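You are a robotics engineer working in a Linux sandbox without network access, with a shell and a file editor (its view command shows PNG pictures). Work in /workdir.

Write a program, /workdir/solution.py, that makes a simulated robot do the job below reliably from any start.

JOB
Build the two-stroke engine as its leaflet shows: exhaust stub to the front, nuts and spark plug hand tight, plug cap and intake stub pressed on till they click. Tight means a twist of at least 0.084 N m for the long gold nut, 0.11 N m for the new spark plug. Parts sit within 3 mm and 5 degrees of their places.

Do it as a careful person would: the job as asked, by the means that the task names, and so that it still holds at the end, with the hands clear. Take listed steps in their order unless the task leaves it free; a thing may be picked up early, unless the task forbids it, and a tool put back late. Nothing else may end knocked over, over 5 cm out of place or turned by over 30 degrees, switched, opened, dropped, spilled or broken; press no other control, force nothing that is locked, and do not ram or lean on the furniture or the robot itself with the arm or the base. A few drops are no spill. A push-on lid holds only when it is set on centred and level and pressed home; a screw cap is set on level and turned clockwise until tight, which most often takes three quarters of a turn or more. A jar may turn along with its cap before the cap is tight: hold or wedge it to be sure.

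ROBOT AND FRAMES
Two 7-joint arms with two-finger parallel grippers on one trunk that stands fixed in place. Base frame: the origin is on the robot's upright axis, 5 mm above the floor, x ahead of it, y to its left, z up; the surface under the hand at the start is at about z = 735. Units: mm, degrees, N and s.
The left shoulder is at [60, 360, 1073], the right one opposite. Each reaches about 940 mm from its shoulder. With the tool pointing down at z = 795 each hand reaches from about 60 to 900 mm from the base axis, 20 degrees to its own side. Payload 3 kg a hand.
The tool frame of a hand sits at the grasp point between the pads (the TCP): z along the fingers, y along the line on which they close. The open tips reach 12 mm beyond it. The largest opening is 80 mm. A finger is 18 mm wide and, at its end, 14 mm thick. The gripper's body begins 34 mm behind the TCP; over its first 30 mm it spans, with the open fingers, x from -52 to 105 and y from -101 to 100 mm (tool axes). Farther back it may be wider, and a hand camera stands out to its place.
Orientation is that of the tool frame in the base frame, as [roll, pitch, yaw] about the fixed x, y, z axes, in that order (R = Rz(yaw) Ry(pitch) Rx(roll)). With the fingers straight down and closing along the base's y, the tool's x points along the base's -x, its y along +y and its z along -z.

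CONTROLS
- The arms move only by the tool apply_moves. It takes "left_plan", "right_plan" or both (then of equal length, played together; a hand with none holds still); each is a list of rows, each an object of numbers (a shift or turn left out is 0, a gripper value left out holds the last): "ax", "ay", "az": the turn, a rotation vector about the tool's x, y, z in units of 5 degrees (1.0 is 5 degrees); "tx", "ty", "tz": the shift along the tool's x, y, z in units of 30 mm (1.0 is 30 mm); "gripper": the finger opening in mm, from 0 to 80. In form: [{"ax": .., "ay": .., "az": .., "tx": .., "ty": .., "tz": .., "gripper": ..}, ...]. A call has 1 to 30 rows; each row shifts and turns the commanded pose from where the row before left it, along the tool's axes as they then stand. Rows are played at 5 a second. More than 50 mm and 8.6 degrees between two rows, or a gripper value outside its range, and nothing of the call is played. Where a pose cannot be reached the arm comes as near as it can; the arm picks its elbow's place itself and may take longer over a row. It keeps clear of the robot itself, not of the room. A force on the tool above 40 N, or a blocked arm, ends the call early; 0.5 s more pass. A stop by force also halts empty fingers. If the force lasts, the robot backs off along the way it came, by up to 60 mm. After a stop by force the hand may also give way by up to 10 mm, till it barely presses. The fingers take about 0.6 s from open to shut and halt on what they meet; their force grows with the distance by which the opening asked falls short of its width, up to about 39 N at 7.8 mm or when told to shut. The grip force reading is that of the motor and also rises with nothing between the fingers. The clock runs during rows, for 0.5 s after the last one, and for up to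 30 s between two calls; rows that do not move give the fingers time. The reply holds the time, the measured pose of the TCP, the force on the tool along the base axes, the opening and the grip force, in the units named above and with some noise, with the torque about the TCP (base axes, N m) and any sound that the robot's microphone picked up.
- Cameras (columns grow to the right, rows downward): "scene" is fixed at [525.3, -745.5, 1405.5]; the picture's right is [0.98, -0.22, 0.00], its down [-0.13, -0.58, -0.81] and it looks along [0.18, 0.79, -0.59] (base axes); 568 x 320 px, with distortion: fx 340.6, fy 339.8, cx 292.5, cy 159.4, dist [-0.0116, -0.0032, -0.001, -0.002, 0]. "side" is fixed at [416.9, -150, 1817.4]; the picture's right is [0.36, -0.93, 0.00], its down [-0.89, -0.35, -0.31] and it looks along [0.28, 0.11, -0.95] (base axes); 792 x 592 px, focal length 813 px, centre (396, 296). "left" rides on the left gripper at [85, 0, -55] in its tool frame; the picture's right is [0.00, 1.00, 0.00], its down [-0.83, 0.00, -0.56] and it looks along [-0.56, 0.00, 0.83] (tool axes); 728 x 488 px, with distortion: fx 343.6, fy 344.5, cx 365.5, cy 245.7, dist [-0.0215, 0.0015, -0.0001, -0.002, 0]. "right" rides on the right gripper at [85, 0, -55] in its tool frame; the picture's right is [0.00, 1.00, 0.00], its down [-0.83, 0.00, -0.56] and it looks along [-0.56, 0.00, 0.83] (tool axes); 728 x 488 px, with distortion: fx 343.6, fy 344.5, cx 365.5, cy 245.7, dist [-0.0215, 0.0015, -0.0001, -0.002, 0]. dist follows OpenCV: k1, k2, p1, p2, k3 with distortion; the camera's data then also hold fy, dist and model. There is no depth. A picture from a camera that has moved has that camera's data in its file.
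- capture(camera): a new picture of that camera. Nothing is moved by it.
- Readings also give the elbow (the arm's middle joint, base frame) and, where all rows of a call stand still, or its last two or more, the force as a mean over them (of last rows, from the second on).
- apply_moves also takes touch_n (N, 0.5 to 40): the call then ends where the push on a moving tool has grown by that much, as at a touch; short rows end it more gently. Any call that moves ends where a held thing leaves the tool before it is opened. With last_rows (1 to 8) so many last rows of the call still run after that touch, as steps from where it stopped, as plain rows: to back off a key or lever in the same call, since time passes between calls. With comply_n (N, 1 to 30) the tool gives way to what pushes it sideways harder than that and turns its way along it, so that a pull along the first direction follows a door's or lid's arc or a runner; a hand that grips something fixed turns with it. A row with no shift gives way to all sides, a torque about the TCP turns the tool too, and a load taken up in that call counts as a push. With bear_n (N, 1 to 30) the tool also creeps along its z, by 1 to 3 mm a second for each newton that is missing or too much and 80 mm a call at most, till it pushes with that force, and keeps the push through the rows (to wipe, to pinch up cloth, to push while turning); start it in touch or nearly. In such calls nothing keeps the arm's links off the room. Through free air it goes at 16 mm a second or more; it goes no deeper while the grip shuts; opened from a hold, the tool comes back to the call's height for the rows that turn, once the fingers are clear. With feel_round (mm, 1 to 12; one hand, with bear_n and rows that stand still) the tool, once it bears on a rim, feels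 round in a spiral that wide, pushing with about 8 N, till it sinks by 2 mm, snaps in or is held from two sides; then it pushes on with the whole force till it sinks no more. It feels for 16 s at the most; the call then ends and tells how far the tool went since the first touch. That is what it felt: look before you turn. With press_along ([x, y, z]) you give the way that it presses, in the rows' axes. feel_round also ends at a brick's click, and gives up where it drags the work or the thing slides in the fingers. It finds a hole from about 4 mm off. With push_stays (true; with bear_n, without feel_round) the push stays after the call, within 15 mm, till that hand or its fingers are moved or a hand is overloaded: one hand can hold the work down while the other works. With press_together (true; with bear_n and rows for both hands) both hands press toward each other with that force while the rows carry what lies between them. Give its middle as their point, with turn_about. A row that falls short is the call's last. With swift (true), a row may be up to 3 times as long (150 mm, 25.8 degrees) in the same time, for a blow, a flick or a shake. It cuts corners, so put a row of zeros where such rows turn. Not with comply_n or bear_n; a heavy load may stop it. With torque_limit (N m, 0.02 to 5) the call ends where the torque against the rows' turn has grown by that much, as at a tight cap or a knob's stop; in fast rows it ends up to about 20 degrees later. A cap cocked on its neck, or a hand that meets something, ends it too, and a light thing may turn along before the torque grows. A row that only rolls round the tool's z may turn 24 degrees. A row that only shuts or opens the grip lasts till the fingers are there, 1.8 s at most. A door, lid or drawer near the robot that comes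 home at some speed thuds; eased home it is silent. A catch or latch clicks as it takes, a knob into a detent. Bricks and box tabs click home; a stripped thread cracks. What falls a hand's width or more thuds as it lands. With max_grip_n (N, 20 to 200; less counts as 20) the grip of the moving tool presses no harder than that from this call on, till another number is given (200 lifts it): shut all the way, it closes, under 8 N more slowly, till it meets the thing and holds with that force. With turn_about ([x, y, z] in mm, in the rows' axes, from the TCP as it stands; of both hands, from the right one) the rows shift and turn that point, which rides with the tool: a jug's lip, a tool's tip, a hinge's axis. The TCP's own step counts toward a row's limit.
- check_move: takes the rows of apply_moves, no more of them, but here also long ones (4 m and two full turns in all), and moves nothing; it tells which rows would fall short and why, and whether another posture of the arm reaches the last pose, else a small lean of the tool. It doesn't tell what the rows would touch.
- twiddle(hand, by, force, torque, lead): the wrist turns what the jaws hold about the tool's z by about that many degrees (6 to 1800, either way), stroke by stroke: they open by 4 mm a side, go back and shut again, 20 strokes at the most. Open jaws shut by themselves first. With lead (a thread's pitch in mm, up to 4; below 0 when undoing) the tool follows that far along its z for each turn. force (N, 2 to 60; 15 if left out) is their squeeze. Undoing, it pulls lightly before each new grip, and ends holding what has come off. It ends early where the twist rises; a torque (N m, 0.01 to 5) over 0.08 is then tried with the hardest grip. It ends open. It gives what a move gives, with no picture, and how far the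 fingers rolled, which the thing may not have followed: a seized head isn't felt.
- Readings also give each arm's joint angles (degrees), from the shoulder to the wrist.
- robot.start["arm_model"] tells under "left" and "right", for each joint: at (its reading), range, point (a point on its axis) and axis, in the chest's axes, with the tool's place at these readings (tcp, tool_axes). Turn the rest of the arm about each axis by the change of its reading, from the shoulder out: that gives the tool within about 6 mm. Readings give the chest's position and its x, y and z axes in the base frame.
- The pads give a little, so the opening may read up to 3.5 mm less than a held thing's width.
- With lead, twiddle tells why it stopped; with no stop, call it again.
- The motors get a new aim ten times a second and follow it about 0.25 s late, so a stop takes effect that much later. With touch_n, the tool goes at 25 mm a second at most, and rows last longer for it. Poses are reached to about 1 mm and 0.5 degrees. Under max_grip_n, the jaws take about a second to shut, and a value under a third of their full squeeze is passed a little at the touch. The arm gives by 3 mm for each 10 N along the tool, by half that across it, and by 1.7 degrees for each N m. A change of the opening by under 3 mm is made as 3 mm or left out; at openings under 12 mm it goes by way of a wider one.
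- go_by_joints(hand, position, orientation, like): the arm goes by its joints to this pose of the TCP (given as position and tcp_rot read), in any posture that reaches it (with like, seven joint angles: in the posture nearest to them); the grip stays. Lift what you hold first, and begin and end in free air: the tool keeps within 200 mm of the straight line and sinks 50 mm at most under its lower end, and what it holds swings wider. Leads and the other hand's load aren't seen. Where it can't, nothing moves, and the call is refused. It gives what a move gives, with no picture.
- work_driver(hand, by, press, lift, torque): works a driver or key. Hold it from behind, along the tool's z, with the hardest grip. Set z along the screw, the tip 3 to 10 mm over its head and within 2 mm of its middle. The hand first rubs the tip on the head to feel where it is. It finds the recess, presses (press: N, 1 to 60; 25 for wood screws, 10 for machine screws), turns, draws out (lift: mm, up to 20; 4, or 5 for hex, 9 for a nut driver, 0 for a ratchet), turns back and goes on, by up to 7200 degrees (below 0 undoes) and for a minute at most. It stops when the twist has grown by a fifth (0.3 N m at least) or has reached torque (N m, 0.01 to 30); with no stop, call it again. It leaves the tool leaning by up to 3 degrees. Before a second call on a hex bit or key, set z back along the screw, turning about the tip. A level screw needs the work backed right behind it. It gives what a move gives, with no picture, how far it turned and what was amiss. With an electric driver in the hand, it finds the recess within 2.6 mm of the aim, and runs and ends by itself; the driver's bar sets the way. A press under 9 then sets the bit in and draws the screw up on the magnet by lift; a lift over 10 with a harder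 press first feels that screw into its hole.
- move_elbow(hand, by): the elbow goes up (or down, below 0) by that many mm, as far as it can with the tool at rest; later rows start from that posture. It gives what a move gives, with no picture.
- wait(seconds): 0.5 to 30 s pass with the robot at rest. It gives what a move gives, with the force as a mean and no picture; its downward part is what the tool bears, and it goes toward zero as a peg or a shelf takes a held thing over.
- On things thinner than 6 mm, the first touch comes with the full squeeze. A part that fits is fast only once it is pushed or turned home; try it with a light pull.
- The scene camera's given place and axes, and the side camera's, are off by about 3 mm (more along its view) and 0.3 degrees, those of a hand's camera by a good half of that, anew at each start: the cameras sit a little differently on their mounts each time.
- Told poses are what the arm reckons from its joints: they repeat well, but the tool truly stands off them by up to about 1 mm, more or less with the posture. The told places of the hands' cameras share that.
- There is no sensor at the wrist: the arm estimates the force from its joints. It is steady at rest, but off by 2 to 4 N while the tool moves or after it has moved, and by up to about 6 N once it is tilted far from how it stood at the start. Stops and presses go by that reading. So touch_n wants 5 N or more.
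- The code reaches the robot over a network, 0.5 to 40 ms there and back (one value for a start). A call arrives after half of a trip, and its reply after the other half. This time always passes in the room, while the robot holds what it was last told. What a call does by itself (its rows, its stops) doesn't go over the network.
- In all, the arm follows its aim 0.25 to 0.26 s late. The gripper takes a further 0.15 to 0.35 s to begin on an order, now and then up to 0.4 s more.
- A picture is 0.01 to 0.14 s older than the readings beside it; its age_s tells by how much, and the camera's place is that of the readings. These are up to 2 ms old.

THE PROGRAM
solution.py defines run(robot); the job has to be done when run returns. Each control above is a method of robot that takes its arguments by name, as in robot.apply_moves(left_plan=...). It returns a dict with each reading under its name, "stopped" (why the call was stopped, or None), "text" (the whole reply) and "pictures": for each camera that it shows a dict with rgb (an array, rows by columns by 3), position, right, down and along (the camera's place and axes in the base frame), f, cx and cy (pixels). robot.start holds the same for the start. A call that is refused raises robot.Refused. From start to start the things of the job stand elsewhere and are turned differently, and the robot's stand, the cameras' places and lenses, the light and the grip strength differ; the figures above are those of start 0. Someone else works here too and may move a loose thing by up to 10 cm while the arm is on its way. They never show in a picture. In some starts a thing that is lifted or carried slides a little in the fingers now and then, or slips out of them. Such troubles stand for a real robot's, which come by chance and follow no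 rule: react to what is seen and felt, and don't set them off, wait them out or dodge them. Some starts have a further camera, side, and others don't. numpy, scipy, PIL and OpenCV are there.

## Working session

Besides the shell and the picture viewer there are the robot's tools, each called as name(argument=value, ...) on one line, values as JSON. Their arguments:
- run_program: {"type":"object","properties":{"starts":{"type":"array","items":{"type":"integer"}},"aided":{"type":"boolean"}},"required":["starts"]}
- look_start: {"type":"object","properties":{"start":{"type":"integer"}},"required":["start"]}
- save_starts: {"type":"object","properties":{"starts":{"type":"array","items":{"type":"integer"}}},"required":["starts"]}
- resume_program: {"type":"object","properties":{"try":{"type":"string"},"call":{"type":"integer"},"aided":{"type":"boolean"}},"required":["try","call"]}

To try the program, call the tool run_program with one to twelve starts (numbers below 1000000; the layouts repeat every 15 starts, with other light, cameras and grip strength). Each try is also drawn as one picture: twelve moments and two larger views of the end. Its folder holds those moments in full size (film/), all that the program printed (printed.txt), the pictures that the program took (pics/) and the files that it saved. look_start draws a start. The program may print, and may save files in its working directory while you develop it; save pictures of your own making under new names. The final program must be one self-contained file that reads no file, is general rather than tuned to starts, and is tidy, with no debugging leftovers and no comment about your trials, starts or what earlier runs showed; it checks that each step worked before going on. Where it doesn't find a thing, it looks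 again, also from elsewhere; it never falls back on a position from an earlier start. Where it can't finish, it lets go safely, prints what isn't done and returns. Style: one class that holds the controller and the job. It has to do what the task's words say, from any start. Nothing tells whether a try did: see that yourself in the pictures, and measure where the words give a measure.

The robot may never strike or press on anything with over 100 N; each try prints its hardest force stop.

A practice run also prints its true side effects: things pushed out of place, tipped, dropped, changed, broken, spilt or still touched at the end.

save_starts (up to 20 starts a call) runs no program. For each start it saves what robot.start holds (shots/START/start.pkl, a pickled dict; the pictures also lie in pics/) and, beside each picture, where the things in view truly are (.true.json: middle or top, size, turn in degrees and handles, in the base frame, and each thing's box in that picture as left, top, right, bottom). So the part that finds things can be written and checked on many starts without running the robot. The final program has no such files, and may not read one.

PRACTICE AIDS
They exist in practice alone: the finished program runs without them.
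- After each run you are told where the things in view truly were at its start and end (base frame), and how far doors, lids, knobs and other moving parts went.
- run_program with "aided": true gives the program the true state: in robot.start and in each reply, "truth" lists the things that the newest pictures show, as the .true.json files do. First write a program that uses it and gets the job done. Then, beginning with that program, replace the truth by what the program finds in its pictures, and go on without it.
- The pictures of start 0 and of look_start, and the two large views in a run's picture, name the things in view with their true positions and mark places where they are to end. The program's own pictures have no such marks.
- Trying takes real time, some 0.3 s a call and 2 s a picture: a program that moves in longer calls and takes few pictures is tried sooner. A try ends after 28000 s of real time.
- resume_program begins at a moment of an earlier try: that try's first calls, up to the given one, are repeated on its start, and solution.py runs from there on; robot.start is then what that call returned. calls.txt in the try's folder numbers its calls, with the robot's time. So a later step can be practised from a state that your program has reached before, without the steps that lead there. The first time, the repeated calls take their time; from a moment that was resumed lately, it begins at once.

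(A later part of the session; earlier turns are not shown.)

```bash
cd /workdir && cat src/55_survey.py
```

```text
    def sight(self, hand, point, heading, pitch, distance):
        """The tool pose that has a point in the middle of the hand's picture."""
        camera = self.camera_in_tool[hand]
        return pose(*point, heading) @ DOWN @ twist(turn=(0, pitch, 0)) @ twist(-carry(camera, UP * distance))

    def look_from(self, hand, frame):
        frame = self.within_reach(hand, frame)
        lift = self.lift_needed(self.terrain(), hand, frame, [80], AMPLE) + 18
        self.make_way_for(hand)
        self.travel(hand, self.within_reach(hand, raised(frame, max(0.0, lift))), gap=80)
        return self.look(hand)

    def look_at(self, point, distance, count, but=None):
        """Pictures of a point from several sides, by the hand that gets them most easily."""
        terrain, choices = self.terrain(but), []
        in_the_open = height_at(terrain(0), point) < point[2] + 40
        for hand in HANDS:
            frames = np.array([self.sight(hand, point, heading, pitch, distance * farther) for farther in (1, 1.5)
                               for heading in range(0, 360, 20) for pitch in (20, 5, -10, -25)])
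            frames = frames[frames[:, 2, 3] > self.bench + min(distance - 100, 90)]
            frames = frames[np.isfinite(self.strain(hand, frames))]
            rays = (frames @ self.camera_in_tool[hand])[:, :3, 3] - point
            lines = point + np.linspace(0.12, 1, 60)[:, None, None] * rays
            cost = (self.strain(hand, frames) / 2 + 4 * norm(rays, axis=1) / distance - 4 * unit(rays)[:, 2]
                    + norm(frames[:, :3, 0] - self.tool(hand)[:3, 0], axis=1) / 2
                    + 6 * in_the_open * (height_at(terrain(NEAR), lines) > lines[..., 2]).any(0)
                    + np.clip(self.lift_needed(terrain, hand, frames, [80], AMPLE) + 18, 0, 60) / 6)
            total, chosen = norm(self.tool(hand)[:3, 3] - point) / 250, []
            for _ in range(count * (len(frames) > 0)):
                best = cost.argmin()
                total += cost[best]
                chosen.append(frames[best])
                cost = cost + 10 * np.maximum(0, 0.6 - norm(unit(rays) - unit(rays[best]), axis=1))
            choices += [(total, hand, chosen)] * bool(chosen)
        _, hand, chosen = min(choices, key=lambda choice: choice[0], default=(0, None, []))
        return [self.look_from(hand, frame) for frame in chosen]

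    def tour(self, hand):
        """Pictures of one hand's half of the bench, and of the crankcase from several sides."""
        side, case = SIDE[hand], self.things["crankcase"].frame[:3, 3]
        stops = [((-130, 300 * side - 60, 0), 0, 18, 340), ((-130, 60 * side - 60, 0), 20, 18, 340),
                 ((0, 0, 110), -10, -20, 250), ((0, 0, 110), 85, -15, 250),
                 ((130, 80 * side - 60, 0), 130, 34, 380), ((130, 330 * side - 60, 0), 140, 34, 340),
                 ((0, 300 * side - 60, 0), 80, 10, 320)]
        return [self.look_from(hand, self.sight(hand, case + offset, -side * heading, pitch, distance))
                for offset, heading, pitch, distance in stops]

    # ---- finding things

    def register(self, name, thing, views=()):
        thing.names, self.things[name] = (name,), thing
        self.missing.pop(name, None)
        for view in views:
            view.blockers = [entry for entry in view.blockers if entry[0] != name] + [(name, thing.model, thing.frame)]

    def find_crankcase(self, views):
        found, frames = [], [pose(0, 0, self.bench, yaw) for yaw in range(-135, -44, 3)]
        for view in views:
            for _, frame in sightings(CRANKCASE, frames, [view], (700, 0), (300, 550), 3.5, 3):
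                found.append(guess(CRANKCASE, frame, [10, 10, 10, 0.003, 0.003, 5]))
                fit(found[-1:], [view], (8, 4, 2))
        return max((case for case in found if case.score > 0.68 and case.seen > 200), key=evidence_for, default=None)

    def find_fixture(self, name, views):
        """Find a holder or the leaflet near its usual place. A holder that was pushed has taken its parts along."""
        (model, lean, place, reaches), case = FIXTURES[name], self.things["crankcase"].frame
        frames = [pose(0, 0, self.bench, yaw_of(case) + yaw) @ lean for yaw in range(-39, 40, 3)]
        for view in views:
            view.blockers = [entry for entry in view.blockers if entry[0] != name]
        found = [resting(model, frame, [20, 20, 1, 0.003, 0.003, 5])
                 for _, frame in sightings(model, frames, views, carry(case, place)[:2], (220, 220), 2.5, 5)]
        for thing in found:
            fit([thing], views, reaches)
        if not (best := max((thing for thing in found if thing.score > 0.5), key=merit_of, default=None)):
            return
        for part, (holder, place) in HOLDERS.items():
            if holder == name and {part, name} <= set(self.things):
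                on_holder = inverse(self.things[name].frame) @ self.things[part].frame
                if norm(on_holder[:3, 3] - place) < 5:
                    self.things[part].frame = best.frame @ on_holder
        self.register(name, best, views)

    def match(self, name, frame, views, reaches=(5, 3, 2), sink=0.1, lean=LEVEL):
        """The named part, fitted to the views from a frame on, which may be off by about sink mm and lean degrees."""
        part = kind_of(name)
        spin = 0.01 if part.period == ROUND and abs(frame[2, 2]) > 0.999 else 4
        thing = resting(part.model, frame, [4, 4, sink, lean, lean, spin], (name,))
        fit([thing], best_views(views, thing, 8 if part.model is BARREL else 4), reaches)
        thing.frame = raised(thing.frame, max(0.0, self.bench - carry(thing.frame, part.model.skin)[:, 2].min()))
        return thing

    def best_twin(self, name, thing, views):
        """Of the turns of a fitted part that look much alike, the one that the views bear out best."""
        return max((self.match(name, thing.frame @ twin, views, (5, 3, 2), *thing.slack[2:4])
                    for twin in kind_of(name).twins), key=evidence_for)

    def ground_for(self, name):
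        """The map of what a part may come to rest on. A heavy one knocks loose parts away."""
        loose = set(SEATS) - set(self.fitted) if name in ("barrel", "head") else {name}
        return terrain_of(self.all_but(loose), self.bench)(0)

    def level_fits(self, name, views, centre, half):
        """Fits of the named part where it would rest level on the bench or on a known thing."""
        part, heights = kind_of(name), self.ground_for(name)
        tops = self.terrain(but="leaflet")(0)[::5, ::5]
        known_edges = KDTree(np.vstack([carry(thing.frame, thing.model.points) for thing in self.things.values()]))
        cell = float(np.clip(part.model.radius / 18, 1.0, 2.5))

        def plausible(frame):
            nearby = shifted(frame, [(x, y, 0) for x in (-2, 2) for y in (-2, 2)])
            on_known_edges = np.mean(known_edges.query(carry(frame, part.model.points))[0] < 3)
            return np.abs(depth_in(heights, nearby, part.model.skin)).min() < 1.5 and on_known_edges < 0.6

        for rests, level in product(part.rests[:1 if part.face else None], np.unique(tops)):
            places = 5 * np.argwhere(tops == level) + MAP_CORNER
            places = places[(np.abs(places - centre) <= half).all(1)]
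            if len(places) < 30:
                continue
            low, high = places.min(0), places.max(0)
            seen = sightings(part.model, raised(rests, level), views, (low + high) / 2, (high - low) / 2, cell, 40)
            for frame in [frame for score, frame in seen if score > 0.17 and plausible(frame)][:6]:
                thing = self.match(name, frame, views)
                yield self.best_twin(name, thing, views) if part.period >= 180 and thing.score > PRESENT else thing

    def odd_fits(self, name, views, oddness, centre, half, count):
        """Fits of a part that may lie anyhow, at so many of the places where something unknown shows."""
        part, heights = kind_of(name), self.ground_for(name)
        model, chance = part.model, np.random.default_rng(0)
        points = chance.permutation(model.skin)[:150]
        grid = centre + np.dstack(np.mgrid[-half[0]:half[0]:2, -half[1]:half[1]:2])
        ground = cv2.GaussianBlur(oddness(np.dstack([grid, height_at(heights, grid) + 4])), (0, 0), model.radius / 4)
        ground -= 0.8 * cv2.GaussianBlur(ground, (0, 0), model.radius)
        peaks = (ground == cv2.dilate(ground, np.ones((9, 9)))) & (ground > 0.07)

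        def tossed(frames, leans, scatter):
            steps = chance.normal(0, scatter, (len(frames), 6)) * np.r_[[model.radius / 4] * 3, 1, 1, 8]
            steps[:, 3:5] *= 2 * leans[:, None]
            frames = shifted(frames @ twist(model.middle), steps[:, :3])
            frames[:, :3, :3] = Rotation.from_rotvec(steps[:, 3:], degrees=True).as_matrix() @ frames[:, :3, :3]
            frames = frames @ twist(-model.middle)
            frames = raised(frames, depth_in(heights, frames, points))
            return frames, oddness(placed(frames, points)).mean(1)

        def judged(frame, lean):
            return rescored(self.match(name, frame, views, (8, 4, 2), 0.3 + lean / 3, lean), oddness)

        for place in grid[peaks][np.argsort(-ground[peaks])[:count]]:
            frames = np.vstack([chance.choice(rests, 4800 // len(part.rests)) for rests in part.rests])
            leans = chance.choice([LEVEL, ASLANT], len(frames))
            frames, rates = tossed(shifted(frames, (*place, 0) - placed(frames, [model.middle])[:, 0]), leans, 1)
            best = np.argsort(-rates)[:60]
            frames, rates, leans = frames[best], rates[best], leans[best]
            for scatter in np.geomspace(0.6, 0.15, 60):
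                trials, rated = tossed(frames, leans, scatter)
                frames[rated > rates], rates = trials[rated > rates], np.maximum(rated, rates)
            yield rescored(self.best_twin(name, max(map(judged, frames, leans), key=merit_of), views), oddness)

    def fits_round(self, name, thing, views):
        """Fits of a part from many starts round a rough one: lying as that one does, or in any way that it can rest."""
        part, heights, chance = kind_of(name), self.ground_for(name), np.random.default_rng(0)
        middle, scatter = middle_of(thing), [part.model.radius / 2] * 2 + [0, 25]
        for *shift, yaw in chance.normal(0, np.linspace(0, scatter, 200)):
            start = pose(*middle + shift, yaw) @ shifted(thing.frame, -middle)
            yield self.match(name, start, views, (6, 3, 2), *thing.slack[2:4])
            for rest in map(chance.choice, part.rests):
                start = shifted(rest, middle + shift - carry(rest, part.model.middle))
                yield self.match(name, raised(start, depth_in(heights, start, part.model.skin)), views, (6, 3, 2))

    def unclaimed(self, name, fits):
        """Those fits of a part that lie neither on another loose part nor on what stood there from the first."""
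        others = [thing for other, thing in self.things.items() if other in SEATS and other not in [name, *self.fitted]]
        for thing in fits:
            middle, radius = middle_of(thing), thing.model.radius
            if norm(middle - self.first_places.get(name, middle)) > radius:
                if merit_of(self.match(name, thing.frame, self.first_views, (2,))) > max(0.3, thing.score - 0.25):
                    continue
            if all(norm(middle - middle_of(other)) > min(radius, other.model.radius) / 2 for other in others):
                yield thing

    def likeliest(self, name, fits, views, centre, half, count):
        """The best few of some fits of a part and of those at whatever else stands out round a place."""
        oddness = oddness_in(views, name)
        fits = [rescored(thing, oddness) for thing in fits]
        fits += self.odd_fits(name, views, oddness, centre, half, 2 * count - 1)
        return [thing for thing in best_apart(self.unclaimed(name, fits), count) if thing.score > LIKELY]

    def spot(self, name, views, centre, half):
        """The best fit of a part round a place: a sure one, or else the best that closer looks give."""
        doubtful = []
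        for thing in self.unclaimed(name, self.level_fits(name, views, centre, half)):
            if thing.score > SURE and thing.seen > len(thing.model.points) and abs(thing.frame[2, 2]) > 0.9999:
                return thing
            doubtful.append(thing)
        best, seen_in = NOTHING, views
        for thing in self.likeliest(name, doubtful, views, centre, half, 4):
            if best.score > SURE + 0.1:
                break
            middle, reach = middle_of(thing), thing.model.radius + 15
            closer = self.look_at(middle, min(95 + 2 * reach, 190), 2)
            for again in self.likeliest(name, self.fits_round(name, thing, closer), closer, middle[:2], [reach] * 2, 1):
                best, seen_in = (again, closer) if again.score > best.score else (best, seen_in)
        return self.best_twin(name, best, seen_in + views) if best.model is BARREL else best

    def on_its_holder(self, name, views):
        """Find a part at the place that the kit has for it. Tells whether it is there."""
        holder, place = HOLDERS.get(name, (None, None))
        if holder in self.things:
            thing = self.match(name, self.things[holder].frame @ pose(*place), views)
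            if LIKELY < thing.score <= FOUND:
                thing = self.match(name, thing.expected, self.look_at(middle_of(thing), 190, 2))
            if thing.score > FOUND and thing.seen > len(thing.model.points) / 2:
                self.register(name, thing, views)
        return name in self.things

    def search(self, name):
        """Find a part that is not where it was: round that place first, then on the whole bench."""
        place, case, best = self.missing[name], self.things["crankcase"].frame[:2, 3], NOTHING
        if place is not None:
            best = self.spot(name, self.look_at(np.append(place[:2], self.bench), 330, 3), place[:2], (190, 190))
        if best.score < SURE:
            views = self.tour("left") + self.tour("right")
            if name in HOLDERS:
                self.find_fixture(HOLDERS[name][0], views)
            if self.on_its_holder(name, views):
                return
            best = max(best, self.spot(name, views, case - (50, 50), (400, 600)), key=lambda thing: thing.score)
        if best.score < FOUND - 0.05:
            raise Setback("it could not be found")
        self.register(name, best)

    def survey(self):
        """Find the crankcase, true up the hand cameras on it, and find all the rest round it."""
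        views = [self.look(hand, self.robot.start["pictures"][hand]) for hand in HANDS]
        case = self.find_crankcase(views)
        for hand, out in product(HANDS, (150, 400)):
            high = pose(480, out * SIDE[hand], self.bench + 390) @ DOWN
            case = case or self.find_crankcase([self.look_from(hand, high)])
        if case is None:
            raise Setback("the crankcase could not be found")
        self.register("crankcase", case, views)
        self.bench = case.frame[2, 3]
        self.register("leaflet", guess(BEHIND_CRANKCASE, case.frame, np.ones(6)))
        views += self.tour("left") + self.tour("right")
        mounts = [self.mounts[hand] for hand in HANDS]
        fit([case], views, (12, 7, 4), mounts)
        self.bench = case.frame[2, 3]
        for view in views:
            view.blockers = view.blockers[:1] + [("crankcase", CRANKCASE, case.frame)]
        for name in FIXTURES:
            self.find_fixture(name, views)
        fit([self.things[name] for name in ("crankcase", "board", "rack") if name in self.things],
            views, (3, 2, 2), mounts + [view.sway for view in views])
        self.bench = case.frame[2, 3]
        self.missing = dict.fromkeys(SEATS)
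        strays = [name for name in SEATS if not self.on_its_holder(name, views)]
        for name in sorted(strays, key=lambda name: -kind_of(name).model.radius):
            if (thing := self.spot(name, views, case.frame[:2, 3] - (0, 50), (350, 520))).score > SURE:
                self.register(name, thing, views)
        for name in list(self.missing):
            with suppress(Setback):
                self.search(name)
        self.first_views, self.first_places = views, {name: middle_of(thing) for name, thing in self.things.items()}
```

```bash
cd /workdir && cat src/30_vision.py
```

```text
# ------------------------------------------------------------------ vision

FLOORS = ("bench", "crankcase", "board", "rack")    # the things with a wide, plain top on which a part may land
NOTHING = Record(model=None, score=0.0)


def make_view(picture, mount):
    """A picture with its camera. The told place is corrected by the camera's mount and by the arm's own error."""
    told = np.eye(4)
    u, _, vt = np.linalg.svd(np.array([picture["right"], picture["down"], picture["along"]], float).T)
    told[:3, :3], told[:3, 3] = u @ vt, picture["position"]
    rgb = np.asarray(picture["rgb"], np.uint8)
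    return Record(rgb=rgb, smooth=cv2.GaussianBlur(rgb.astype(np.float32), (0, 0), 0.6), told=told, mount=mount,
                  sway=guess(None, np.eye(4), [0.35, 0.35, 0.35, 0.04, 0.04, 0.04]),
                  focal=np.array([picture["f"], picture.get("fy", picture["f"])], float),
                  centre=np.array([picture["cx"], picture["cy"]], float) - 0.5,
                  dist=np.array(picture.get("dist", np.zeros(5)), float), blockers=[])


def camera_of(view):
    return view.told @ view.mount.frame @ view.sway.frame


def to_pixels(view, seen):
    """Pixels of points that are given in the camera's frame."""
    depth = np.maximum(seen[..., 2], 1.0)
    x, y = np.clip(seen[..., 0] / depth, -1.8, 1.8), np.clip(seen[..., 1] / depth, -1.8, 1.8)
    k1, k2, p1, p2, k3 = view.dist
    r2 = x * x + y * y
    radial = 1 + r2 * (k1 + r2 * (k2 + r2 * k3))
    bent = np.stack([x * radial + 2 * p1 * x * y + p2 * (r2 + 2 * x * x),
                     y * radial + p1 * (r2 + 2 * y * y) + 2 * p2 * x * y], -1)
    return bent * view.focal + view.centre


def project(view, points):
    return to_pixels(view, carry(inverse(camera_of(view)), points))


def in_picture(view, pixels, border=3):
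    rows, columns = view.rgb.shape[:2]
    return ((pixels > border) & (pixels < np.array([columns, rows]) - 1 - border)).all(-1)


def sample(image, pixels):
    pixels = pixels.astype(np.float32)
    return cv2.remap(image, pixels[..., 0], pixels[..., 1], cv2.INTER_LINEAR, borderMode=cv2.BORDER_REPLICATE)


def blocked(view, points, but=()):
    """Which points lie behind the fingers or behind a thing that stood there when the picture was taken."""
    hidden = np.zeros(len(points), bool)
    eye = camera_of(view)[:3, 3]
    rays = unit(points - eye)
    for name, model, frame in view.blockers:
        if name in but:
            continue
        towards = carry(frame, model.middle) - eye
        near = towards @ towards - (rays @ towards) ** 2 < (model.radius + 1) ** 2
        if near.any():
            back = inverse(frame)
            hidden[near] |= hidden_by(model.solids, carry(back, points[near]), carry(back, eye),
                                      0.6 if name == "fingers" else -0.4)
    return hidden


def frame_in(view, thing):
    """Where a thing was in the room for a view; a held thing's frame is kept relative to the tool."""
    return view.tool @ thing.frame if thing.held else thing.frame


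def visible_edges(view, thing):
    """The thing's edge points that show in a view, with their pixels and the picture's edge normals."""
    frame = frame_in(view, thing)
    to_camera = inverse(camera_of(view)) @ frame
    eye = inverse(to_camera)[:3, 3]
    points, tangents = edges_from(thing.model, eye)
    pixels = to_pixels(view, carry(to_camera, points))
    keep = in_picture(view, pixels) & (np.abs((unit(points - eye) * tangents).sum(1)) < 0.97)
    keep[keep] = ~hidden_by(thing.model.solids, points[keep], eye)
    keep[keep] = ~blocked(view, carry(frame, points[keep]), but=thing.names)
    points, pixels = points[keep], pixels[keep]
    along = unit(to_pixels(view, carry(to_camera, points + 0.05 * tangents[keep])) - pixels)
    return points, pixels, np.c_[-along[:, 1], along[:, 0]]


def find_edges(view, thing, reach):
    """For each visible edge point, the three strongest picture edges within reach pixels across it."""
    points, pixels, normals = visible_edges(view, thing)
    if len(points) < 6:
        return None
    steps = np.arange(-reach - 1.5, reach + 1.6, 0.5)
    across = pixels[:, None] + steps[:, None] * normals[:, None]
    along = np.c_[normals[:, 1], -normals[:, 0]][:, None]
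    lanes = np.sqrt([sample(view.smooth, across + k * along) + 30 for k in (-1.0, 0.0, 1.0)])
    slope = 24 * np.sqrt(((lanes[:, :, 2:] - lanes[:, :, :-2]).mean(0) ** 2).mean(2))
    askew = 12 * np.sqrt(((lanes[2] - lanes[0]) ** 2).mean(2))[:, 2:-2]
    before, middle, after = slope[:, :-2], slope[:, 1:-1], slope[:, 2:]
    peaks = np.where((middle > before) & (middle >= after) & (middle > np.maximum(EDGE_FLOOR, 1.7 * askew)), middle, 0)
    peaks[peaks < 0.35 * maximum_filter1d(peaks, 11, axis=1)] = 0
    exact = steps[2:-2] + 0.25 * (after - before) / np.maximum(2 * middle - before - after, 1e-6)
    best = np.argsort(-peaks, 1)[:, :3]
    strength = np.take_along_axis(peaks, best, 1)
    offsets = np.where(strength > 0, np.take_along_axis(exact, best, 1), 1e3)
    return Record(view=view, thing=thing, points=points, pixels=pixels, normals=normals,
                  offsets=offsets, trust=strength / (strength + 2 * EDGE_FLOOR))


def edge_terms(match, scale):
    """Misses in pixels, their weights, and their derivatives by the thing's pose and by the camera's mount."""
    to_camera = inverse(camera_of(match.view)) @ frame_in(match.view, match.thing)
    seen = carry(to_camera, match.points)
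    moved = ((to_pixels(match.view, seen) - match.pixels) * match.normals).sum(1)
    misses = match.offsets - moved[:, None]
    weights = match.trust / (1 + (misses / scale) ** 2) ** 2
    rows, choice = np.arange(len(seen)), weights.argmax(1)
    pull = match.normals * match.view.focal / seen[:, 2:]
    pull = np.c_[pull, -(pull * seen[:, :2]).sum(1) / seen[:, 2]]
    local = pull @ to_camera[:3, :3]
    return (misses[rows, choice], weights[rows, choice],
            np.c_[local, np.radians(np.cross(match.points, local))],
            -np.c_[pull, np.radians(np.cross(seen, pull))])


def fit(things, views, reaches=(6, 3, 2), mounts=()):
    """Slide the things (and the given camera mounts) till their edges lie on the pictures' edges.

    Each is drawn toward its `expected` frame within its `slack` (mm and degrees, along its `axes`).
    Sets each thing's `score`: the share of its visible edges that was found.
    """
    unknowns = list(things) + list(mounts)
    column = {id(item): 6 * i for i, item in enumerate(unknowns)}
    matches = []
    for reach in reaches:
        matches = [m for view in views for thing in things if (m := find_edges(view, thing, reach))]
        for scale in np.geomspace(reach * 0.8, max(0.8, reach * 0.3), 5):
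            normal, right = np.zeros((6 * len(unknowns),) * 2), np.zeros(6 * len(unknowns))
            for match in matches:
                misses, weights, by_thing, by_mount = edge_terms(match, scale)
                slots = column[id(match.thing)] + np.arange(6)
                for mount in (match.view.mount, match.view.sway):
                    if id(mount) in column:
                        slots = np.r_[slots, column[id(mount)] + np.arange(6)]
                        by_thing = np.c_[by_thing, by_mount]
                weighted = by_thing.T * weights / PIXEL_NOISE ** 2
                normal[np.ix_(slots, slots)] += weighted @ by_thing
                right[slots] += weighted @ misses
            for item in unknowns:
                slots = column[id(item)] + np.arange(6)
                off = inverse(item.axes) @ inverse(item.expected) @ item.frame @ item.axes
                turn, lever = item.axes[:3, :3].T, np.radians(np.cross(item.axes[:3, 3], np.eye(3)))
                change = np.block([[turn, turn @ lever], [0 * turn, turn]]) / item.slack[:, None]
                normal[np.ix_(slots, slots)] += change.T @ change
                right[slots] -= change.T @ (np.r_[off[:3, 3], rotvec(off)] / item.slack)
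            steps = np.linalg.solve(normal, right).reshape(-1, 6)
            for item, step in zip(unknowns, steps):
                item.frame = item.frame @ twist(step[:3], step[3:])
    for thing in things:
        found = [np.clip(2 - np.abs(edge_terms(m, 0.8)[0]) / 0.8, 0, 1) for m in matches if m.thing is thing]
        thing.seen = sum(map(len, found))
        thing.score = np.concatenate(found).mean() if found else 0.0


def colour_of(view, frame, radius, name):
    """The logarithms of the colour on a circle, a flat ring's thickness over a frame; NaN if that is hidden."""
    rim = outline(hole(AXIS, radius, 0), radius / 6)[0]
    points = carry(frame, np.c_[rim, np.full(len(rim), 2.2)])
    points = points[in_picture(view, project(view, points)) & ~blocked(view, points, [name])]
    if len(points) < 6:
        return np.full(3, np.nan)
    return np.log(np.median(sample(view.smooth, project(view, points)[None])[0], 0) + 8)


def odd_pixels(view, name):
    """How much each pixel stands out from the open surface that it lies on; NaN where other known things show."""
    surfaces = np.zeros(view.rgb.shape[:2], np.uint8)
    blocks = [(carry(frame, points), FLOORS.index(other) if i == 0 and other in FLOORS else None)
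              for other, model, frame in view.blockers if other != name for i, points in enumerate(model.skins)]
    for points, floor in sorted(blocks, key=lambda block: block[0][:, 2].max()):
        for value, some in [(255, points)] + [(floor, points[points[:, 2] > points[:, 2].max() - 1])] * bool(floor):
            cv2.fillConvexPoly(surfaces, cv2.convexHull(np.round(project(view, some)).astype(np.int32)), value)
    surfaces[cv2.morphologyEx(surfaces, cv2.MORPH_GRADIENT, np.ones((5, 5))) > 0] = 255
    colours, odd = np.log(view.smooth + 12), np.full(surfaces.shape, np.nan)
    for surface in (surfaces == value for value in np.unique(surfaces[surfaces < 255])):
        usual = overall = np.median(colours[surface], 0)
        for size in (121, 61, 61):
            change = colours - usual
            change = np.abs(change.mean(2)) / 0.45 + np.ptp(change, axis=2) / 0.2
            weights = surface / (1 + change ** 2)
            usual = ((cv2.blur(colours * weights[..., None], (size, size)) + 1e-4 * overall)
                     / (cv2.blur(weights, (size, size)) + 1e-4)[..., None])
        odd[surface] = np.clip(change[surface] - 0.5, 0, 1)
    return odd


def oddness_in(views, name):
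    """A function that tells for points, from 0 to 1, how much the named part or something unknown shows at them."""
    maps = [np.pad(odd_pixels(view, name), 1, constant_values=np.nan) for view in views]

    def oddness(points):
        pixels = [np.clip(project(view, points) + 1.5, 0, np.array(odd.shape[::-1]) - 1).astype(int)
                  for view, odd in zip(views, maps)]
        values = np.array([odd[at[..., 1], at[..., 0]] for odd, at in zip(maps, pixels)])
        return (np.nansum(values, 0) + 0.06) / (np.isfinite(values).sum(0) + 0.4)

    return oddness


def guess(model, frame, slack, names=(), held=False, axes=None):
    """A thing, or a camera mount, that is thought to be at a frame, give or take the slack."""
    return Record(model=model, frame=frame, expected=frame, slack=np.array(slack, float), names=names, held=held,
                  axes=np.eye(4) if axes is None else axes, score=0.0, seen=0)


def resting(model, frame, slack, names=()):
    """A guess whose slack runs along the room's axes, about the thing's middle."""
    return guess(model, frame, slack, names, axes=inverse(frame) @ twist(carry(frame, model.middle)))


def merit_of(thing):
    return thing.score * thing.seen / (thing.seen + 30)


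def evidence_for(thing):
    return (thing.score - 0.45) * thing.seen


def middle_of(thing):
    return carry(thing.frame, thing.model.middle)


def rescored(thing, oddness):
    """Favours a fit that stands out from what is round it, and one that rests level."""
    inside = carry(thing.frame, thing.model.skin)
    around = inside + unit((inside - middle_of(thing)) * [1, 1, 0]) * (6 + 0.4 * thing.model.radius)
    thing.score += 0.5 * min(oddness(inside).mean() - 0.7 * oddness(around).mean(), 0.55) - 0.13 - thing.slack[3] / 100
    return thing


def best_apart(things, count):
    """So many of the best fits, each at a place of its own."""
    best = []
    for thing in sorted(things, key=merit_of, reverse=True):
        if all(norm(middle_of(thing) - middle_of(other)) > thing.model.radius / 2 for other in best):
            best.append(thing)
    return best[:count]


def best_views(views, thing, count):
    """The views that show a thing from nearest by and most from above."""
    middle, ranked = carry(thing.frame, thing.model.middle), []
    for view in views:
        ray = view.told[:3, 3] - middle
        before = middle + unit(ray) * (thing.model.radius + 3)
        if in_picture(view, project(view, middle), 12) and not blocked(view, before[None], thing.names)[0]:
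            ranked.append((norm(ray) / (0.5 + unit(ray)[2]), view))
    return [view for _, view in sorted(ranked, key=lambda entry: entry[0])[:count]]


def edge_field(views, grid, height):
    """The views' edges on a level grid, as mean vectors of their doubled direction."""
    total, count = np.zeros(grid.shape, np.float32), np.full(grid.shape[:2] + (1,), 0.5, np.float32)
    rough = np.dstack([cv2.resize(grid, None, fx=0.125, fy=0.125), np.full(np.array(grid.shape[:2]) // 8, height)])
    for view in views:
        pixels = project(view, rough)
        shown = in_picture(view, pixels) & (unit(view.told[:3, 3] - rough)[..., 2] > 0.45)
        shown[shown] = ~blocked(view, rough[shown])
        if not shown.any():
            continue
        pixels = cv2.resize(pixels.astype(np.float32), None, fx=8, fy=8)
        shown = cv2.resize(shown.astype(np.float32), None, fx=8, fy=8)[..., None]
        flat = cv2.GaussianBlur(np.sqrt(sample(view.rgb, pixels) + np.float32(30)), (0, 0), 0.7)
        gx, gy = cv2.Scharr(flat, -1, 1, 0, scale=0.43), cv2.Scharr(flat, -1, 0, 1, scale=0.43)
        xx, yy, xy = (cv2.transform(product, np.ones((1, 3))) for product in (gx * gx, gy * gy, gx * gy))
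        floor = 2 * EDGE_FLOOR ** 2 + 0.3 * cv2.blur(xx + yy, (5, 5))
        total += np.dstack([xx - yy, 2 * xy]) * (shown / (xx + yy + floor)[..., None])
        count += shown
    return total / count


def sightings(model, frames, views, centre, half, cell, most):
    """The likeliest poses of a shape within half mm of a centre: one of the frames, shifted level."""
    xs, ys = (middle + cell * np.arange(-8 * int(reach / cell / 8 + 2), 8 * int(reach / cell / 8 + 2))
              for middle, reach in zip(centre, np.add(half, model.radius)))
    grid = np.dstack(np.meshgrid(xs, ys))
    fields, size = {}, int((model.radius + norm(model.middle)) / cell) + 2
    best, which = np.zeros(grid.shape[:2], np.float32), np.zeros(grid.shape[:2], int)
    for index, frame in enumerate(frames):
        eye = carry(inverse(frame), frame[:3, 3] + 3000 * UP)
        points, tangents = edges_from(model, eye)
        tangents = tangents @ frame[:3, :3].T
        keep = (np.abs(tangents[:, 2]) < 0.8) & ~hidden_by(model.solids, points, eye)
        levels = np.round(carry(frame, points)[:, 2] / 3)
        keep &= (levels[:, None] == levels[keep]).mean(1) > 0.07
        points, levels, (tx, ty) = carry(frame, points[keep]), levels[keep], unit(tangents[keep, :2]).T
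        facing = (ty - 1j * tx) ** 2
        lengthwise = (facing * facing.sum().conjugate()).real > 0
        cells, scores = np.round(points[:, 1::-1] / cell).astype(int) + size, []
        for group in (lengthwise == value for value in np.unique(lengthwise)):
            scores.append(np.zeros(grid.shape[:2], np.float32))
            for level in np.unique(levels[group]):
                if level not in fields:
                    fields[level] = cv2.split(edge_field(views, grid, points[levels == level, 2].mean()))
                chosen = group & (levels == level)
                for field, weights in zip(fields[level], (facing.real, facing.imag)):
                    kernel = np.zeros((2 * size + 1,) * 2, np.float32)
                    np.add.at(kernel, tuple(cells[chosen].T), weights[chosen] / group.sum())
                    scores[-1] += cv2.filter2D(field, -1, kernel, borderType=cv2.BORDER_CONSTANT)
        score = np.sqrt(np.maximum(scores[0], 0) * np.maximum(scores[-1], 0))
        which[score > best] = index
        best = np.maximum(best, score)
    peaks = (best == cv2.dilate(best, np.ones((7, 7)))) & (best > 0.1) & (np.abs(grid - centre) <= half).all(2)
    order = np.argsort(-best[peaks])[:most]
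    return [(score, shifted(frames[index], (*place, 0)))
            for score, index, place in zip(best[peaks][order], which[peaks][order], grid[peaks][order])]
```

```bash
cd /workdir && cat src/70_handle.py src/80_job.py
```

```text
    # ---- taking and setting down

    def lose(self, name, place, reason):
        self.things.pop(name, None)
        self.stages.pop(name, None)
        self.missing[name], self.held = place, None
        raise Setback(reason)

    def doubt(self, name, reason):
        """Give up a try at a part, and seek it anew if the last pictures hardly showed it."""
        if name not in self.fitted and self.things[name].score < FOUND:
            self.lose(name, self.things[name].frame[:3, 3], reason)
        raise Setback(reason)

    def drift(self, name, view):
        """The small move from where a fixed thing is known to be to where it is by a hand's picture."""
        known = self.things[name]
        seen = guess(known.model, known.frame, [1, 1, 0.5, 0.005, 0.005, 0.3], known.names)
        fit([seen], [view], (4, 2))
        return seen.frame @ inverse(known.frame)

    def follow(self, name, views, reaches):
        """Refit a resting part to close views. It counts as missing if the last view should show it but does not."""
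        known = self.things[name]
        if name in self.fitted:
            return self.drift("crankcase", views[-1]) @ known.frame
        slack = 0.7, ASLANT if known.slack[3] == ASLANT else LEVEL
        last = self.match(name, known.frame, views[-1:], reaches, *slack)
        if last.seen > len(known.model.points) / 4:
            if last.score < PRESENT and oddness_in(views[-1:], name)(carry(last.frame, last.model.skin)).mean() < 0.3:
                self.lose(name, known.frame[:3, 3], "it was no longer at its place")
            self.register(name, self.match(name, known.frame, views, reaches, *slack))
        return self.things[name].frame

    def approach(self, name, way):
        """Bring the open fingers round a part, watching it on the way down. Gives the last picture."""
        hand, views, target, opening = way.hand, [], way.like @ way.tool, way.grip.opening
        self.things[name].frame, self.hand = way.like, hand
        self.make_way_for(hand)
        height = max(70, self.lift_needed(self.terrain(), hand, target, [opening], ROOMY, way.swivel) + 8)
        if not self.travel(hand, raised(target, height), gap=opening, descent=height, swivel=way.swivel):
            raise Setback("the hand was stopped on its way")
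        terrain = self.terrain(but=name)
        for height, reaches in ((height, (10, 6, 3, 2)), (25, (10, 6, 3, 2)), (2 * way.low, (4, 2)))[not way.cramped:]:
            views.append(self.look(hand))
            target = self.follow(name, views, reaches) @ way.tool
            planned, needed = self.lift_needed(terrain, hand, np.array([way.like @ way.tool, target]),
                                               [opening - 2], (0, -2, 0), way.swivel)
            if needed > max(planned, 0) + 3 and norm((target - way.like @ way.tool) * [40, 40, 40, 1]) > 1.5:
                self.doubt(name, "it was not quite where it had been seen")
            target = raised(target, height)
            self.settle(hand, target, speed=25 if easy(way) else 8, touch_n=7)
            if norm(self.tool(hand)[:3, 3] - target[:3, 3]) > 3 or self.arm_touches():
                self.shunned.append(way.like @ way.tool)
                self.doubt(name, "the hand could not get at it")
        if way.low:     # a flat part is taken with the fingertips resting on what it lies on
            self.move(hand, raised(self.aim[hand], -4.3), speed=5, touch_n=12)
        views.append(self.look(hand))
        self.follow(name, views, (4, 2))
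        return views[-1]

    def take(self, name, way):
        """Close the fingers on a part, note how it lies between them, and lift it."""
        hand, grip, part = way.hand, way.grip, kind_of(name)
        view = self.approach(name, way)
        thing = self.things[name]
        if part.face:
            self.colours[name] = colour_of(view, thing.frame, part.face, name)
        self.shunned.append(view.tool)      # till the grip has proved itself
        self.set_gap(hand, 0, max_grip_n=part.squeeze)
        least, most = (-5, grip.opening) if grip.risk == BLIND else part.gaps
        if not least < self.gap(hand) - grip.width < most:
            self.set_gap(hand, min(80, max(grip.opening, self.gap(hand) + 4)))
            self.lose(name, thing.frame[:3, 3], "the fingers did not close on it")
        off = inverse(view.tool @ PAD_SPOT) @ thing.frame @ grip.taking @ PAD_SPOT
        frame = PAD_SPOT @ twist(off[:3, 3] * [1, 0, 1], rotvec(off) * [0, 1, 0]) @ inverse(grip.frame @ PAD_SPOT)
        self.register(name, guess(part.model, frame, np.ones(6), held=True, axes=inverse(frame) @ plumb_in(view.tool)))
        self.held, self.width = name, max(grip.width, self.gap(hand))
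        self.rise(32, speed=50)
        self.check_hold()
        self.shunned.pop()

    def rise(self, least, speed=80):
        """Lift the working hand straight up, out of all tight places."""
        aim, gap = self.aim[self.hand], self.gap(self.hand)
        lift = self.lift_needed(self.terrain(), self.hand, aim, [gap], ROOMY) + 10
        self.move(self.hand, raised(aim, max(lift, least)), speed=speed, rest=1)

    def load(self):
        """The held part, if it is still held."""
        if "left the tool" in self.reading["text"]:
            self.move(self.hand, rest=10)
        if self.gap(self.hand) < max(0.4 * self.width, self.width - 22):
            self.lose(self.held, self.tool(self.hand)[:3, 3], "it slipped out of the fingers")
        return self.things[self.held]

    def check_hold(self):
        """See whether the held part has sunk or swung between the pads. Gives the picture."""
        known, view, part = self.load(), self.look(self.hand), kind_of(self.held)
        now, before = plumb_in(view.tool), known.frame @ known.axes
        gasket = part.grips is GASKET_GRIPS     # the closing pads may tip it or turn it

        def trial(plumb, sink, swing, roll, spin, slack):
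            frame = plumb @ twist((0, 0, sink), (roll, swing, 0)) @ inverse(plumb) @ known.frame @ pose(yaw=spin)
            thing = guess(known.model, frame, slack, known.names, held=True, axes=inverse(frame) @ plumb)
            fit([thing], [view], (10, 6, 3, 2) if gasket else (5, 3, 2))
            change = inverse(plumb) @ thing.frame @ inverse(known.frame @ pose(yaw=spin)) @ plumb
            pinched = (np.abs(carry(thing.frame, known.model.skin)[:, ::2]) < (PAD_HALF + 3, TIP + 1)).all(1).any()
            thing.merit = (pinched * thing.score * thing.seen / (thing.seen + 10)
                           - min(0.1, (rotvec(change)[1] / 60) ** 2) - (change[0, 3] / slack[0] / 16) ** 2)
            return thing

        shares = np.linspace(0, 1, 1 + round(angle_between(now[:3, 2], before[:3, 2]) / 25))
        plumbs, rolls = [between(now, before, share) for share in shares], (0, -7, 7) if gasket else (0,)
        spins = (0, 20, 40) if part.lead else range(-45, 46, 15) if part.model is REED and self.width > 44 else (0,)
        best = trial(now, 0, 0, 0, 0, [0.02, 1, 0.02, 0.05, 0.05, 0.2])
        for enough, sinks, swings, aside in ((0.7, range(-8 if gasket else -2, 11, 2), range(-10, 11, 5), 0.1),
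                                             (0.55, range(-9, 25, 3), range(-48, 49, 8), 1.0)):
            if best.merit < enough:
                slid = max((trial(*start, [max(aside, 0.5 * gasket), 0.5, 1, 0.5, 2, 1])
                            for start in product(plumbs, sinks, swings, rolls, spins)), key=lambda thing: thing.merit)
                best = slid if slid.merit > max(PRESENT, best.merit + 0.12) else best
        self.register(self.held, best)
        return view

    def centre(self, frame):
        """Bring the held part to a frame in small steps, till it is well centred."""
        target = frame @ inverse(self.load().frame)
        self.settle(self.hand, raised(target, 2), speed=40)
        for attempt in range(7):
            miss = target[:3, 3] - self.tool(self.hand)[:3, 3]
            if attempt and norm(miss[:2]) < 0.3 + 0.05 * attempt:
                break
            self.move(self.hand, shifted(self.aim[self.hand], miss * [0.7, 0.7, 1]), speed=15)

    def line_up(self, goal):
        """Hold the part just over its goal, going by pictures that show both. Gives the chosen setting, or None."""
        for _ in range(4):
            held = self.load()
            setting = self.best_setting(self.terrain(), self.hand, goal, inverse(held.frame), self.width)
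            if not np.isfinite(setting.cost) or (kind_of(self.held).grips is GASKET_GRIPS and held.score < PRESENT):
                break
            arrived = self.travel(self.hand, raised(setting.frame, setting.mouth + 16) @ inverse(held.frame), load=held,
                                  descent=setting.mouth + 16 - setting.drop)
            view = self.check_hold()
            if not arrived or norm(rotvec(inverse(held.frame) @ self.load().frame)) > 3:
                continue
            if goal.base:
                setting.frame = self.drift(goal.base, view) @ setting.frame
            for _ in range(3):
                before = carry(self.load().frame, held.model.skin)
                self.centre(raised(setting.frame, setting.mouth + 4))
                self.check_hold()
                if norm(carry(self.load().frame, held.model.skin) - before, axis=1).max() < 0.8:
                    break
            return setting
        return None

    def height_over(self, frame):
        return (self.tool(self.hand) @ self.load().frame)[2, 3] - frame[2, 3]

    def bear(self, force, *targets, **options):
        """Push straight down with a force, while the tool goes through the targets."""
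        down = -self.tool(self.hand)[2, :3]
        self.move(self.hand, *targets, rest=5, bear_n=force, press_along=down.tolist(), **options)

    def lower(self, frame, heights, enough):
        """Lower the held part by stages, feeling for the way in where it catches. Tells whether it got low enough."""
        for speed, height in zip((10, max(8, 20 * self.aim[self.hand][2, 2] ** 2)), heights):
            while (start := self.height_over(frame)) > height + 1:
                if self.move(self.hand, raised(self.aim[self.hand], height - start), speed=speed, touch_n=6):
                    break
                if (caught := self.height_over(frame)) > enough:
                    self.bear(9, feel_round=3)
                if norm((self.tool(self.hand) @ self.load().frame - frame)[:2, 3]) > 6:
                    return False
                if self.height_over(frame) > caught - 1.5:
                    return self.height_over(frame) < enough
        return self.height_over(frame) < enough

    def press_home(self):
        """Push the held part on. Tells whether it clicked."""
        self.sounds = set()
        self.bear(30)
        if not self.sounds & CLICKS:
            self.move(self.hand, raised(self.aim[self.hand], -35), speed=12)
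        return bool(self.sounds & CLICKS)

    def put(self, goal):
        """Set the held part down at a goal and leave it. Tells whether that worked; if not, it is still held."""
        part = kind_of(self.held)
        for _ in range(3):
            if not (setting := self.line_up(goal)):
                break
            last = setting.drop if setting.drop > (2 if part.slides_down else max(part.drop, 4)) else -3.0
            enough = goal.drop + 6 if part.slides_down else 6 if part.pressed or part.lead else setting.drop + 3
            enough = max(2.0, min(goal.depth - 2.2, enough)) if goal.base else 8.0
            if self.lower(setting.frame, (max(goal.depth - 7, last), last), max(enough, last + 1.5)):
                if not (goal.base and part.pressed) or self.press_home():
                    self.leave(setting.frame)
                    return True
            self.aim[self.hand] = self.tool(self.hand)
            self.rise(setting.mouth + 16 - self.height_over(setting.frame), speed=40)
            self.check_hold()
        return False

    def leave(self, frame):
        """Let go of the held part, which is to come to rest at a frame, and rise from it."""
        name, model = self.held, kind_of(self.held).model
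        self.set_gap(self.hand, self.width + 8)
        self.register(name, guess(model, frame, np.ones(6)))
        self.held = None
        if model is BARREL and frame[2, 2] < 0.9:
            self.move(self.hand, self.aim[self.hand] @ pose(z=-70), speed=30)
            self.lose(name, frame[:3, 3], "it had to be turned over")
        self.rise(35)

    def set_aside(self):
        """Put the held part down on a free spot, however it is held."""
        held, tool = self.load(), self.tool(self.hand)
        points, spots = carry(tool @ held.frame, held.model.skin), self.free_spots(self.held, turns(30), 0).frames
        tools = spots @ shifted(tool, -np.append(points.mean(0)[:2], points[:, 2].min()))
        cost, excess = self.effort(self.hand, self.posture(self.hand, tools), UTMOST)
        cost += 5 * excess + np.maximum(0, self.lift_needed(self.terrain(), self.hand, tools, [self.width + 8], ROOMY))
        self.travel(self.hand, raised(tools[cost.argmin()], 40), load=held)
        self.move(self.hand, raised(self.aim[self.hand], -60), speed=20, touch_n=6)
        self.leave(self.tool(self.hand) @ held.frame)

    # ---- the job

    def on_guide(self, name, views):
        """The best fit of a part on its seat, with its height over that seat."""
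        part, goal = kind_of(name), self.seat_of(name)
        spin = 0.01 if part.period == ROUND else 10 if part.lead else 1
        fits = [guess(part.model, raised(frame, height), [0.5, 0.5, 3, 1, 1, spin], (name,))
                for frame in goal.frames[:4 if part.lead else 1]
                for height in np.arange(-part.thread, np.clip(part.drop, 2.5, 9), 2.0)]
        for thing in fits:
            fit([thing], views, (4, 3, 2))
        best = max(fits, key=lambda thing: thing.score)
        best.height = best.frame[2, 3] - goal.frames[0][2, 3]
        return best

    def ring_shows(self, name, view):
        """Whether a gasket or washer shows on its studs: by its hue, and on the head by being darker than that."""
        part, seat, brightest = kind_of(name), self.seat_of(name).frames[0], np.inf
        if "head" in self.fitted:
            brightest = colour_of(view, raised(self.things["head"].frame, 23.7), 10.5, name).mean() - 0.3
        colours = [colour_of(view, raised(seat, height), part.face, name) for height in range(0, part.drop // 2, 8)]
        return any(np.ptp(colour - self.colours[name]) < 0.35 and colour.mean() < brightest for colour in colours)

    def confirm(self, name):
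        """Make sure by pictures that a part is on its seat. Gives its height over the seat."""
        part, seat = kind_of(name), self.seat_of(name).frames[0]
        for least in (FOUND, PRESENT):
            views = ([self.look(self.hand)] if least == FOUND
                     else self.look_at(carry(seat, part.model.middle), 170, 2, but=name))
            if not part.face and (thing := self.on_guide(name, views)).score > least and thing.seen > 24:
                if part.lead or thing.height <= 2.5:
                    height = seat[2, 3] + thing.height * bool(part.lead)
                    thing.frame = pose(*thing.frame[:2, 3], height, yaw_of(thing.frame))
                self.register(name, thing)
                return thing.height
            if part.face and any(self.ring_shows(name, view) for view in views):
                self.register(name, guess(part.model, seat, np.ones(6)))
                return 0.0
        return self.lose(name, seat[:3, 3], "it is not on its seat")

    def bring(self, name, seat=None):
        """Carry a part to its seat, or else to a better place on the bench. Tells whether it is on the seat."""
        way = self.next_way(name, seat, self.terrain(but=name))
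        for other in self.in_the_way(name) if seat and not easy(way) else ():
            if not easy(way):
                self.persist(self.fetch, other, tries=3)
                way = self.next_way(name, seat, self.terrain(but=name))
        goals = list(enumerate([seat] + self.way_stations(name)))[way.detour:] if way else []
        if not (way := way or self.last_resort(name)):
            raise Setback("no hand can get at it")
        self.take(name, way)
        for stage, goal in goals:
            if self.put(goal):
                self.stages[name] = stage or np.inf
                return goal is seat
        self.set_aside()
        self.lose(name, self.tool(self.hand)[:3, 3], "it had to be put aside")

    def place(self, name):
        """Get a part onto its seat."""
        part, seat = kind_of(name), self.seat_of(name)
        if name in self.missing:
            fell_at = self.missing[name]
            if not part.pressed and fell_at is not None and norm((fell_at - seat.frames[0][:3, 3])[:2]) < 45:
                with suppress(Setback):
                    if self.confirm(name) < 2.5 or part.slides_down:
                        return
        if name in self.missing:
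            self.search(name)
        if not any(self.bring(name, seat) for _ in range(5)):
            raise Setback("it could not be brought to its seat")
        if self.confirm(name) > 2.5 and not (part.slides_down or part.pressed):
            raise Setback("it does not sit right")

    def work_in(self, name):
        """Take a dowel that has slid down its stud, and work it to the bottom of its hole."""
        seat = self.things[name].frame = self.seat_of(name).frames[0]
        way = self.plan(name, seat) or min(self.cramped_ways(name, seat, self.terrain(name)), key=cost_of, default=None)
        if not way:
            return
        way.tool = inverse(way.like) @ raised(way.like @ way.tool, 3.5)
        self.approach(name, way)
        self.set_gap(way.hand, 0, max_grip_n=200)
        spiral = [carry(pose(yaw=45 * i), (1.6 * np.sin(i * np.pi / 24), 0, 0)) for i in range(25)]
        self.bear(12, *shifted(self.aim[way.hand], spiral))
        self.set_gap(way.hand, way.grip.opening)
        self.rise(35)

    def twiddle(self, name, by, torque):
        """Turn a nut or the plug by at most so many degrees. Tells whether it got as tight as the torque."""
        while by > 30:
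            reply = self.call("twiddle", hand=self.hand, by=min(by, 1800), lead=kind_of(name).lead, torque=torque)
            self.aim[self.hand] = self.tool(self.hand)
            if "rose to the torque" in reply["text"]:
                return True
            rolled = re.search(r"fingers rolled: ([\d.]+)", reply["text"])
            by -= max(float(rolled[1]) if rolled else 0, 360)
        return False

    def screw_down(self, name):
        """Turn a nut or the plug that stands on its thread till it is tight."""
        if name in self.missing:
            self.place(name)
        part, frame = kind_of(name), self.things[name].frame
        if not (way := self.plan(name, frame, grips=part.grips[:1])):
            raise Setback("no hand can turn it")
        self.hand = way.hand
        self.make_way_for(way.hand)
        self.travel(way.hand, raised(way.like @ way.tool, 30), gap=way.grip.opening)
        seen = self.on_guide(name, [self.look(way.hand)])
        self.settle(way.hand, shifted(way.like @ way.tool, (seen.frame - frame)[:3, 3]), touch_n=7)
        snug = self.twiddle(name, 360 * float(max(seen.height + part.thread, 0) + 3) / part.lead, SNUG)
        if snug:
            self.twiddle(name, 90, HAND_TIGHT)
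        self.rise(35)
        if self.confirm(name) > 1.8 - part.thread or not snug:
            raise Setback("it is not tight")

    def clear_the_engine(self):
        """Fetch out the parts that would be out of reach once the engine stands taller."""
        tower = guess(TOWER, self.things["crankcase"].frame, np.ones(6))
        for name in list(SEATS)[list(SEATS).index("copper"):]:
            if name in self.things:
                if not self.plan(name, self.things[name].frame, terrain=self.terrain(name, [tower])):
                    with suppress(Setback):
                        self.persist(self.fetch, name, tries=3)

    def fetch(self, name):
        if name in self.missing:
            self.search(name)
        self.bring(name)

    def persist(self, step, name, tries=9):
        """Try a step on a part till it works."""
        for tries_left in reversed(range(tries)):
            try:
                return step(name)
            except Setback as trouble:
                print(f"The {kind_of(name).label}: {trouble}.")
                if not tries_left:
                    raise

    def install(self, name):
        self.persist(self.place, name)
        if kind_of(name).lead:
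            self.persist(self.screw_down, name, tries=4)
        self.fitted.append(name)
        if kind_of(name).model is DOWEL:
            with suppress(Setback):     # the barrel pushes in a dowel that the hands cannot
                self.persist(self.work_in, name, tries=3)

    def build(self):
        """Do the whole job, or as much of it as can be done, and end with the hands empty and clear."""
        troubles = Setback, self.robot.Refused
        self.read_start()
        try:
            self.survey()
            self.clear_the_engine()
            for name in SEATS:
                self.install(name)
            print("The engine is built.")
        except troubles as trouble:
            print(f"Stopped: {trouble}. Not fitted: {', '.join(name for name in SEATS if name not in self.fitted)}.")
        with suppress(*troubles):
            if self.held:
                self.set_aside()
        for hand in HANDS:
            with suppress(*troubles):
                self.park(hand)


def run(robot):
    EngineBuilder(robot).build()
```

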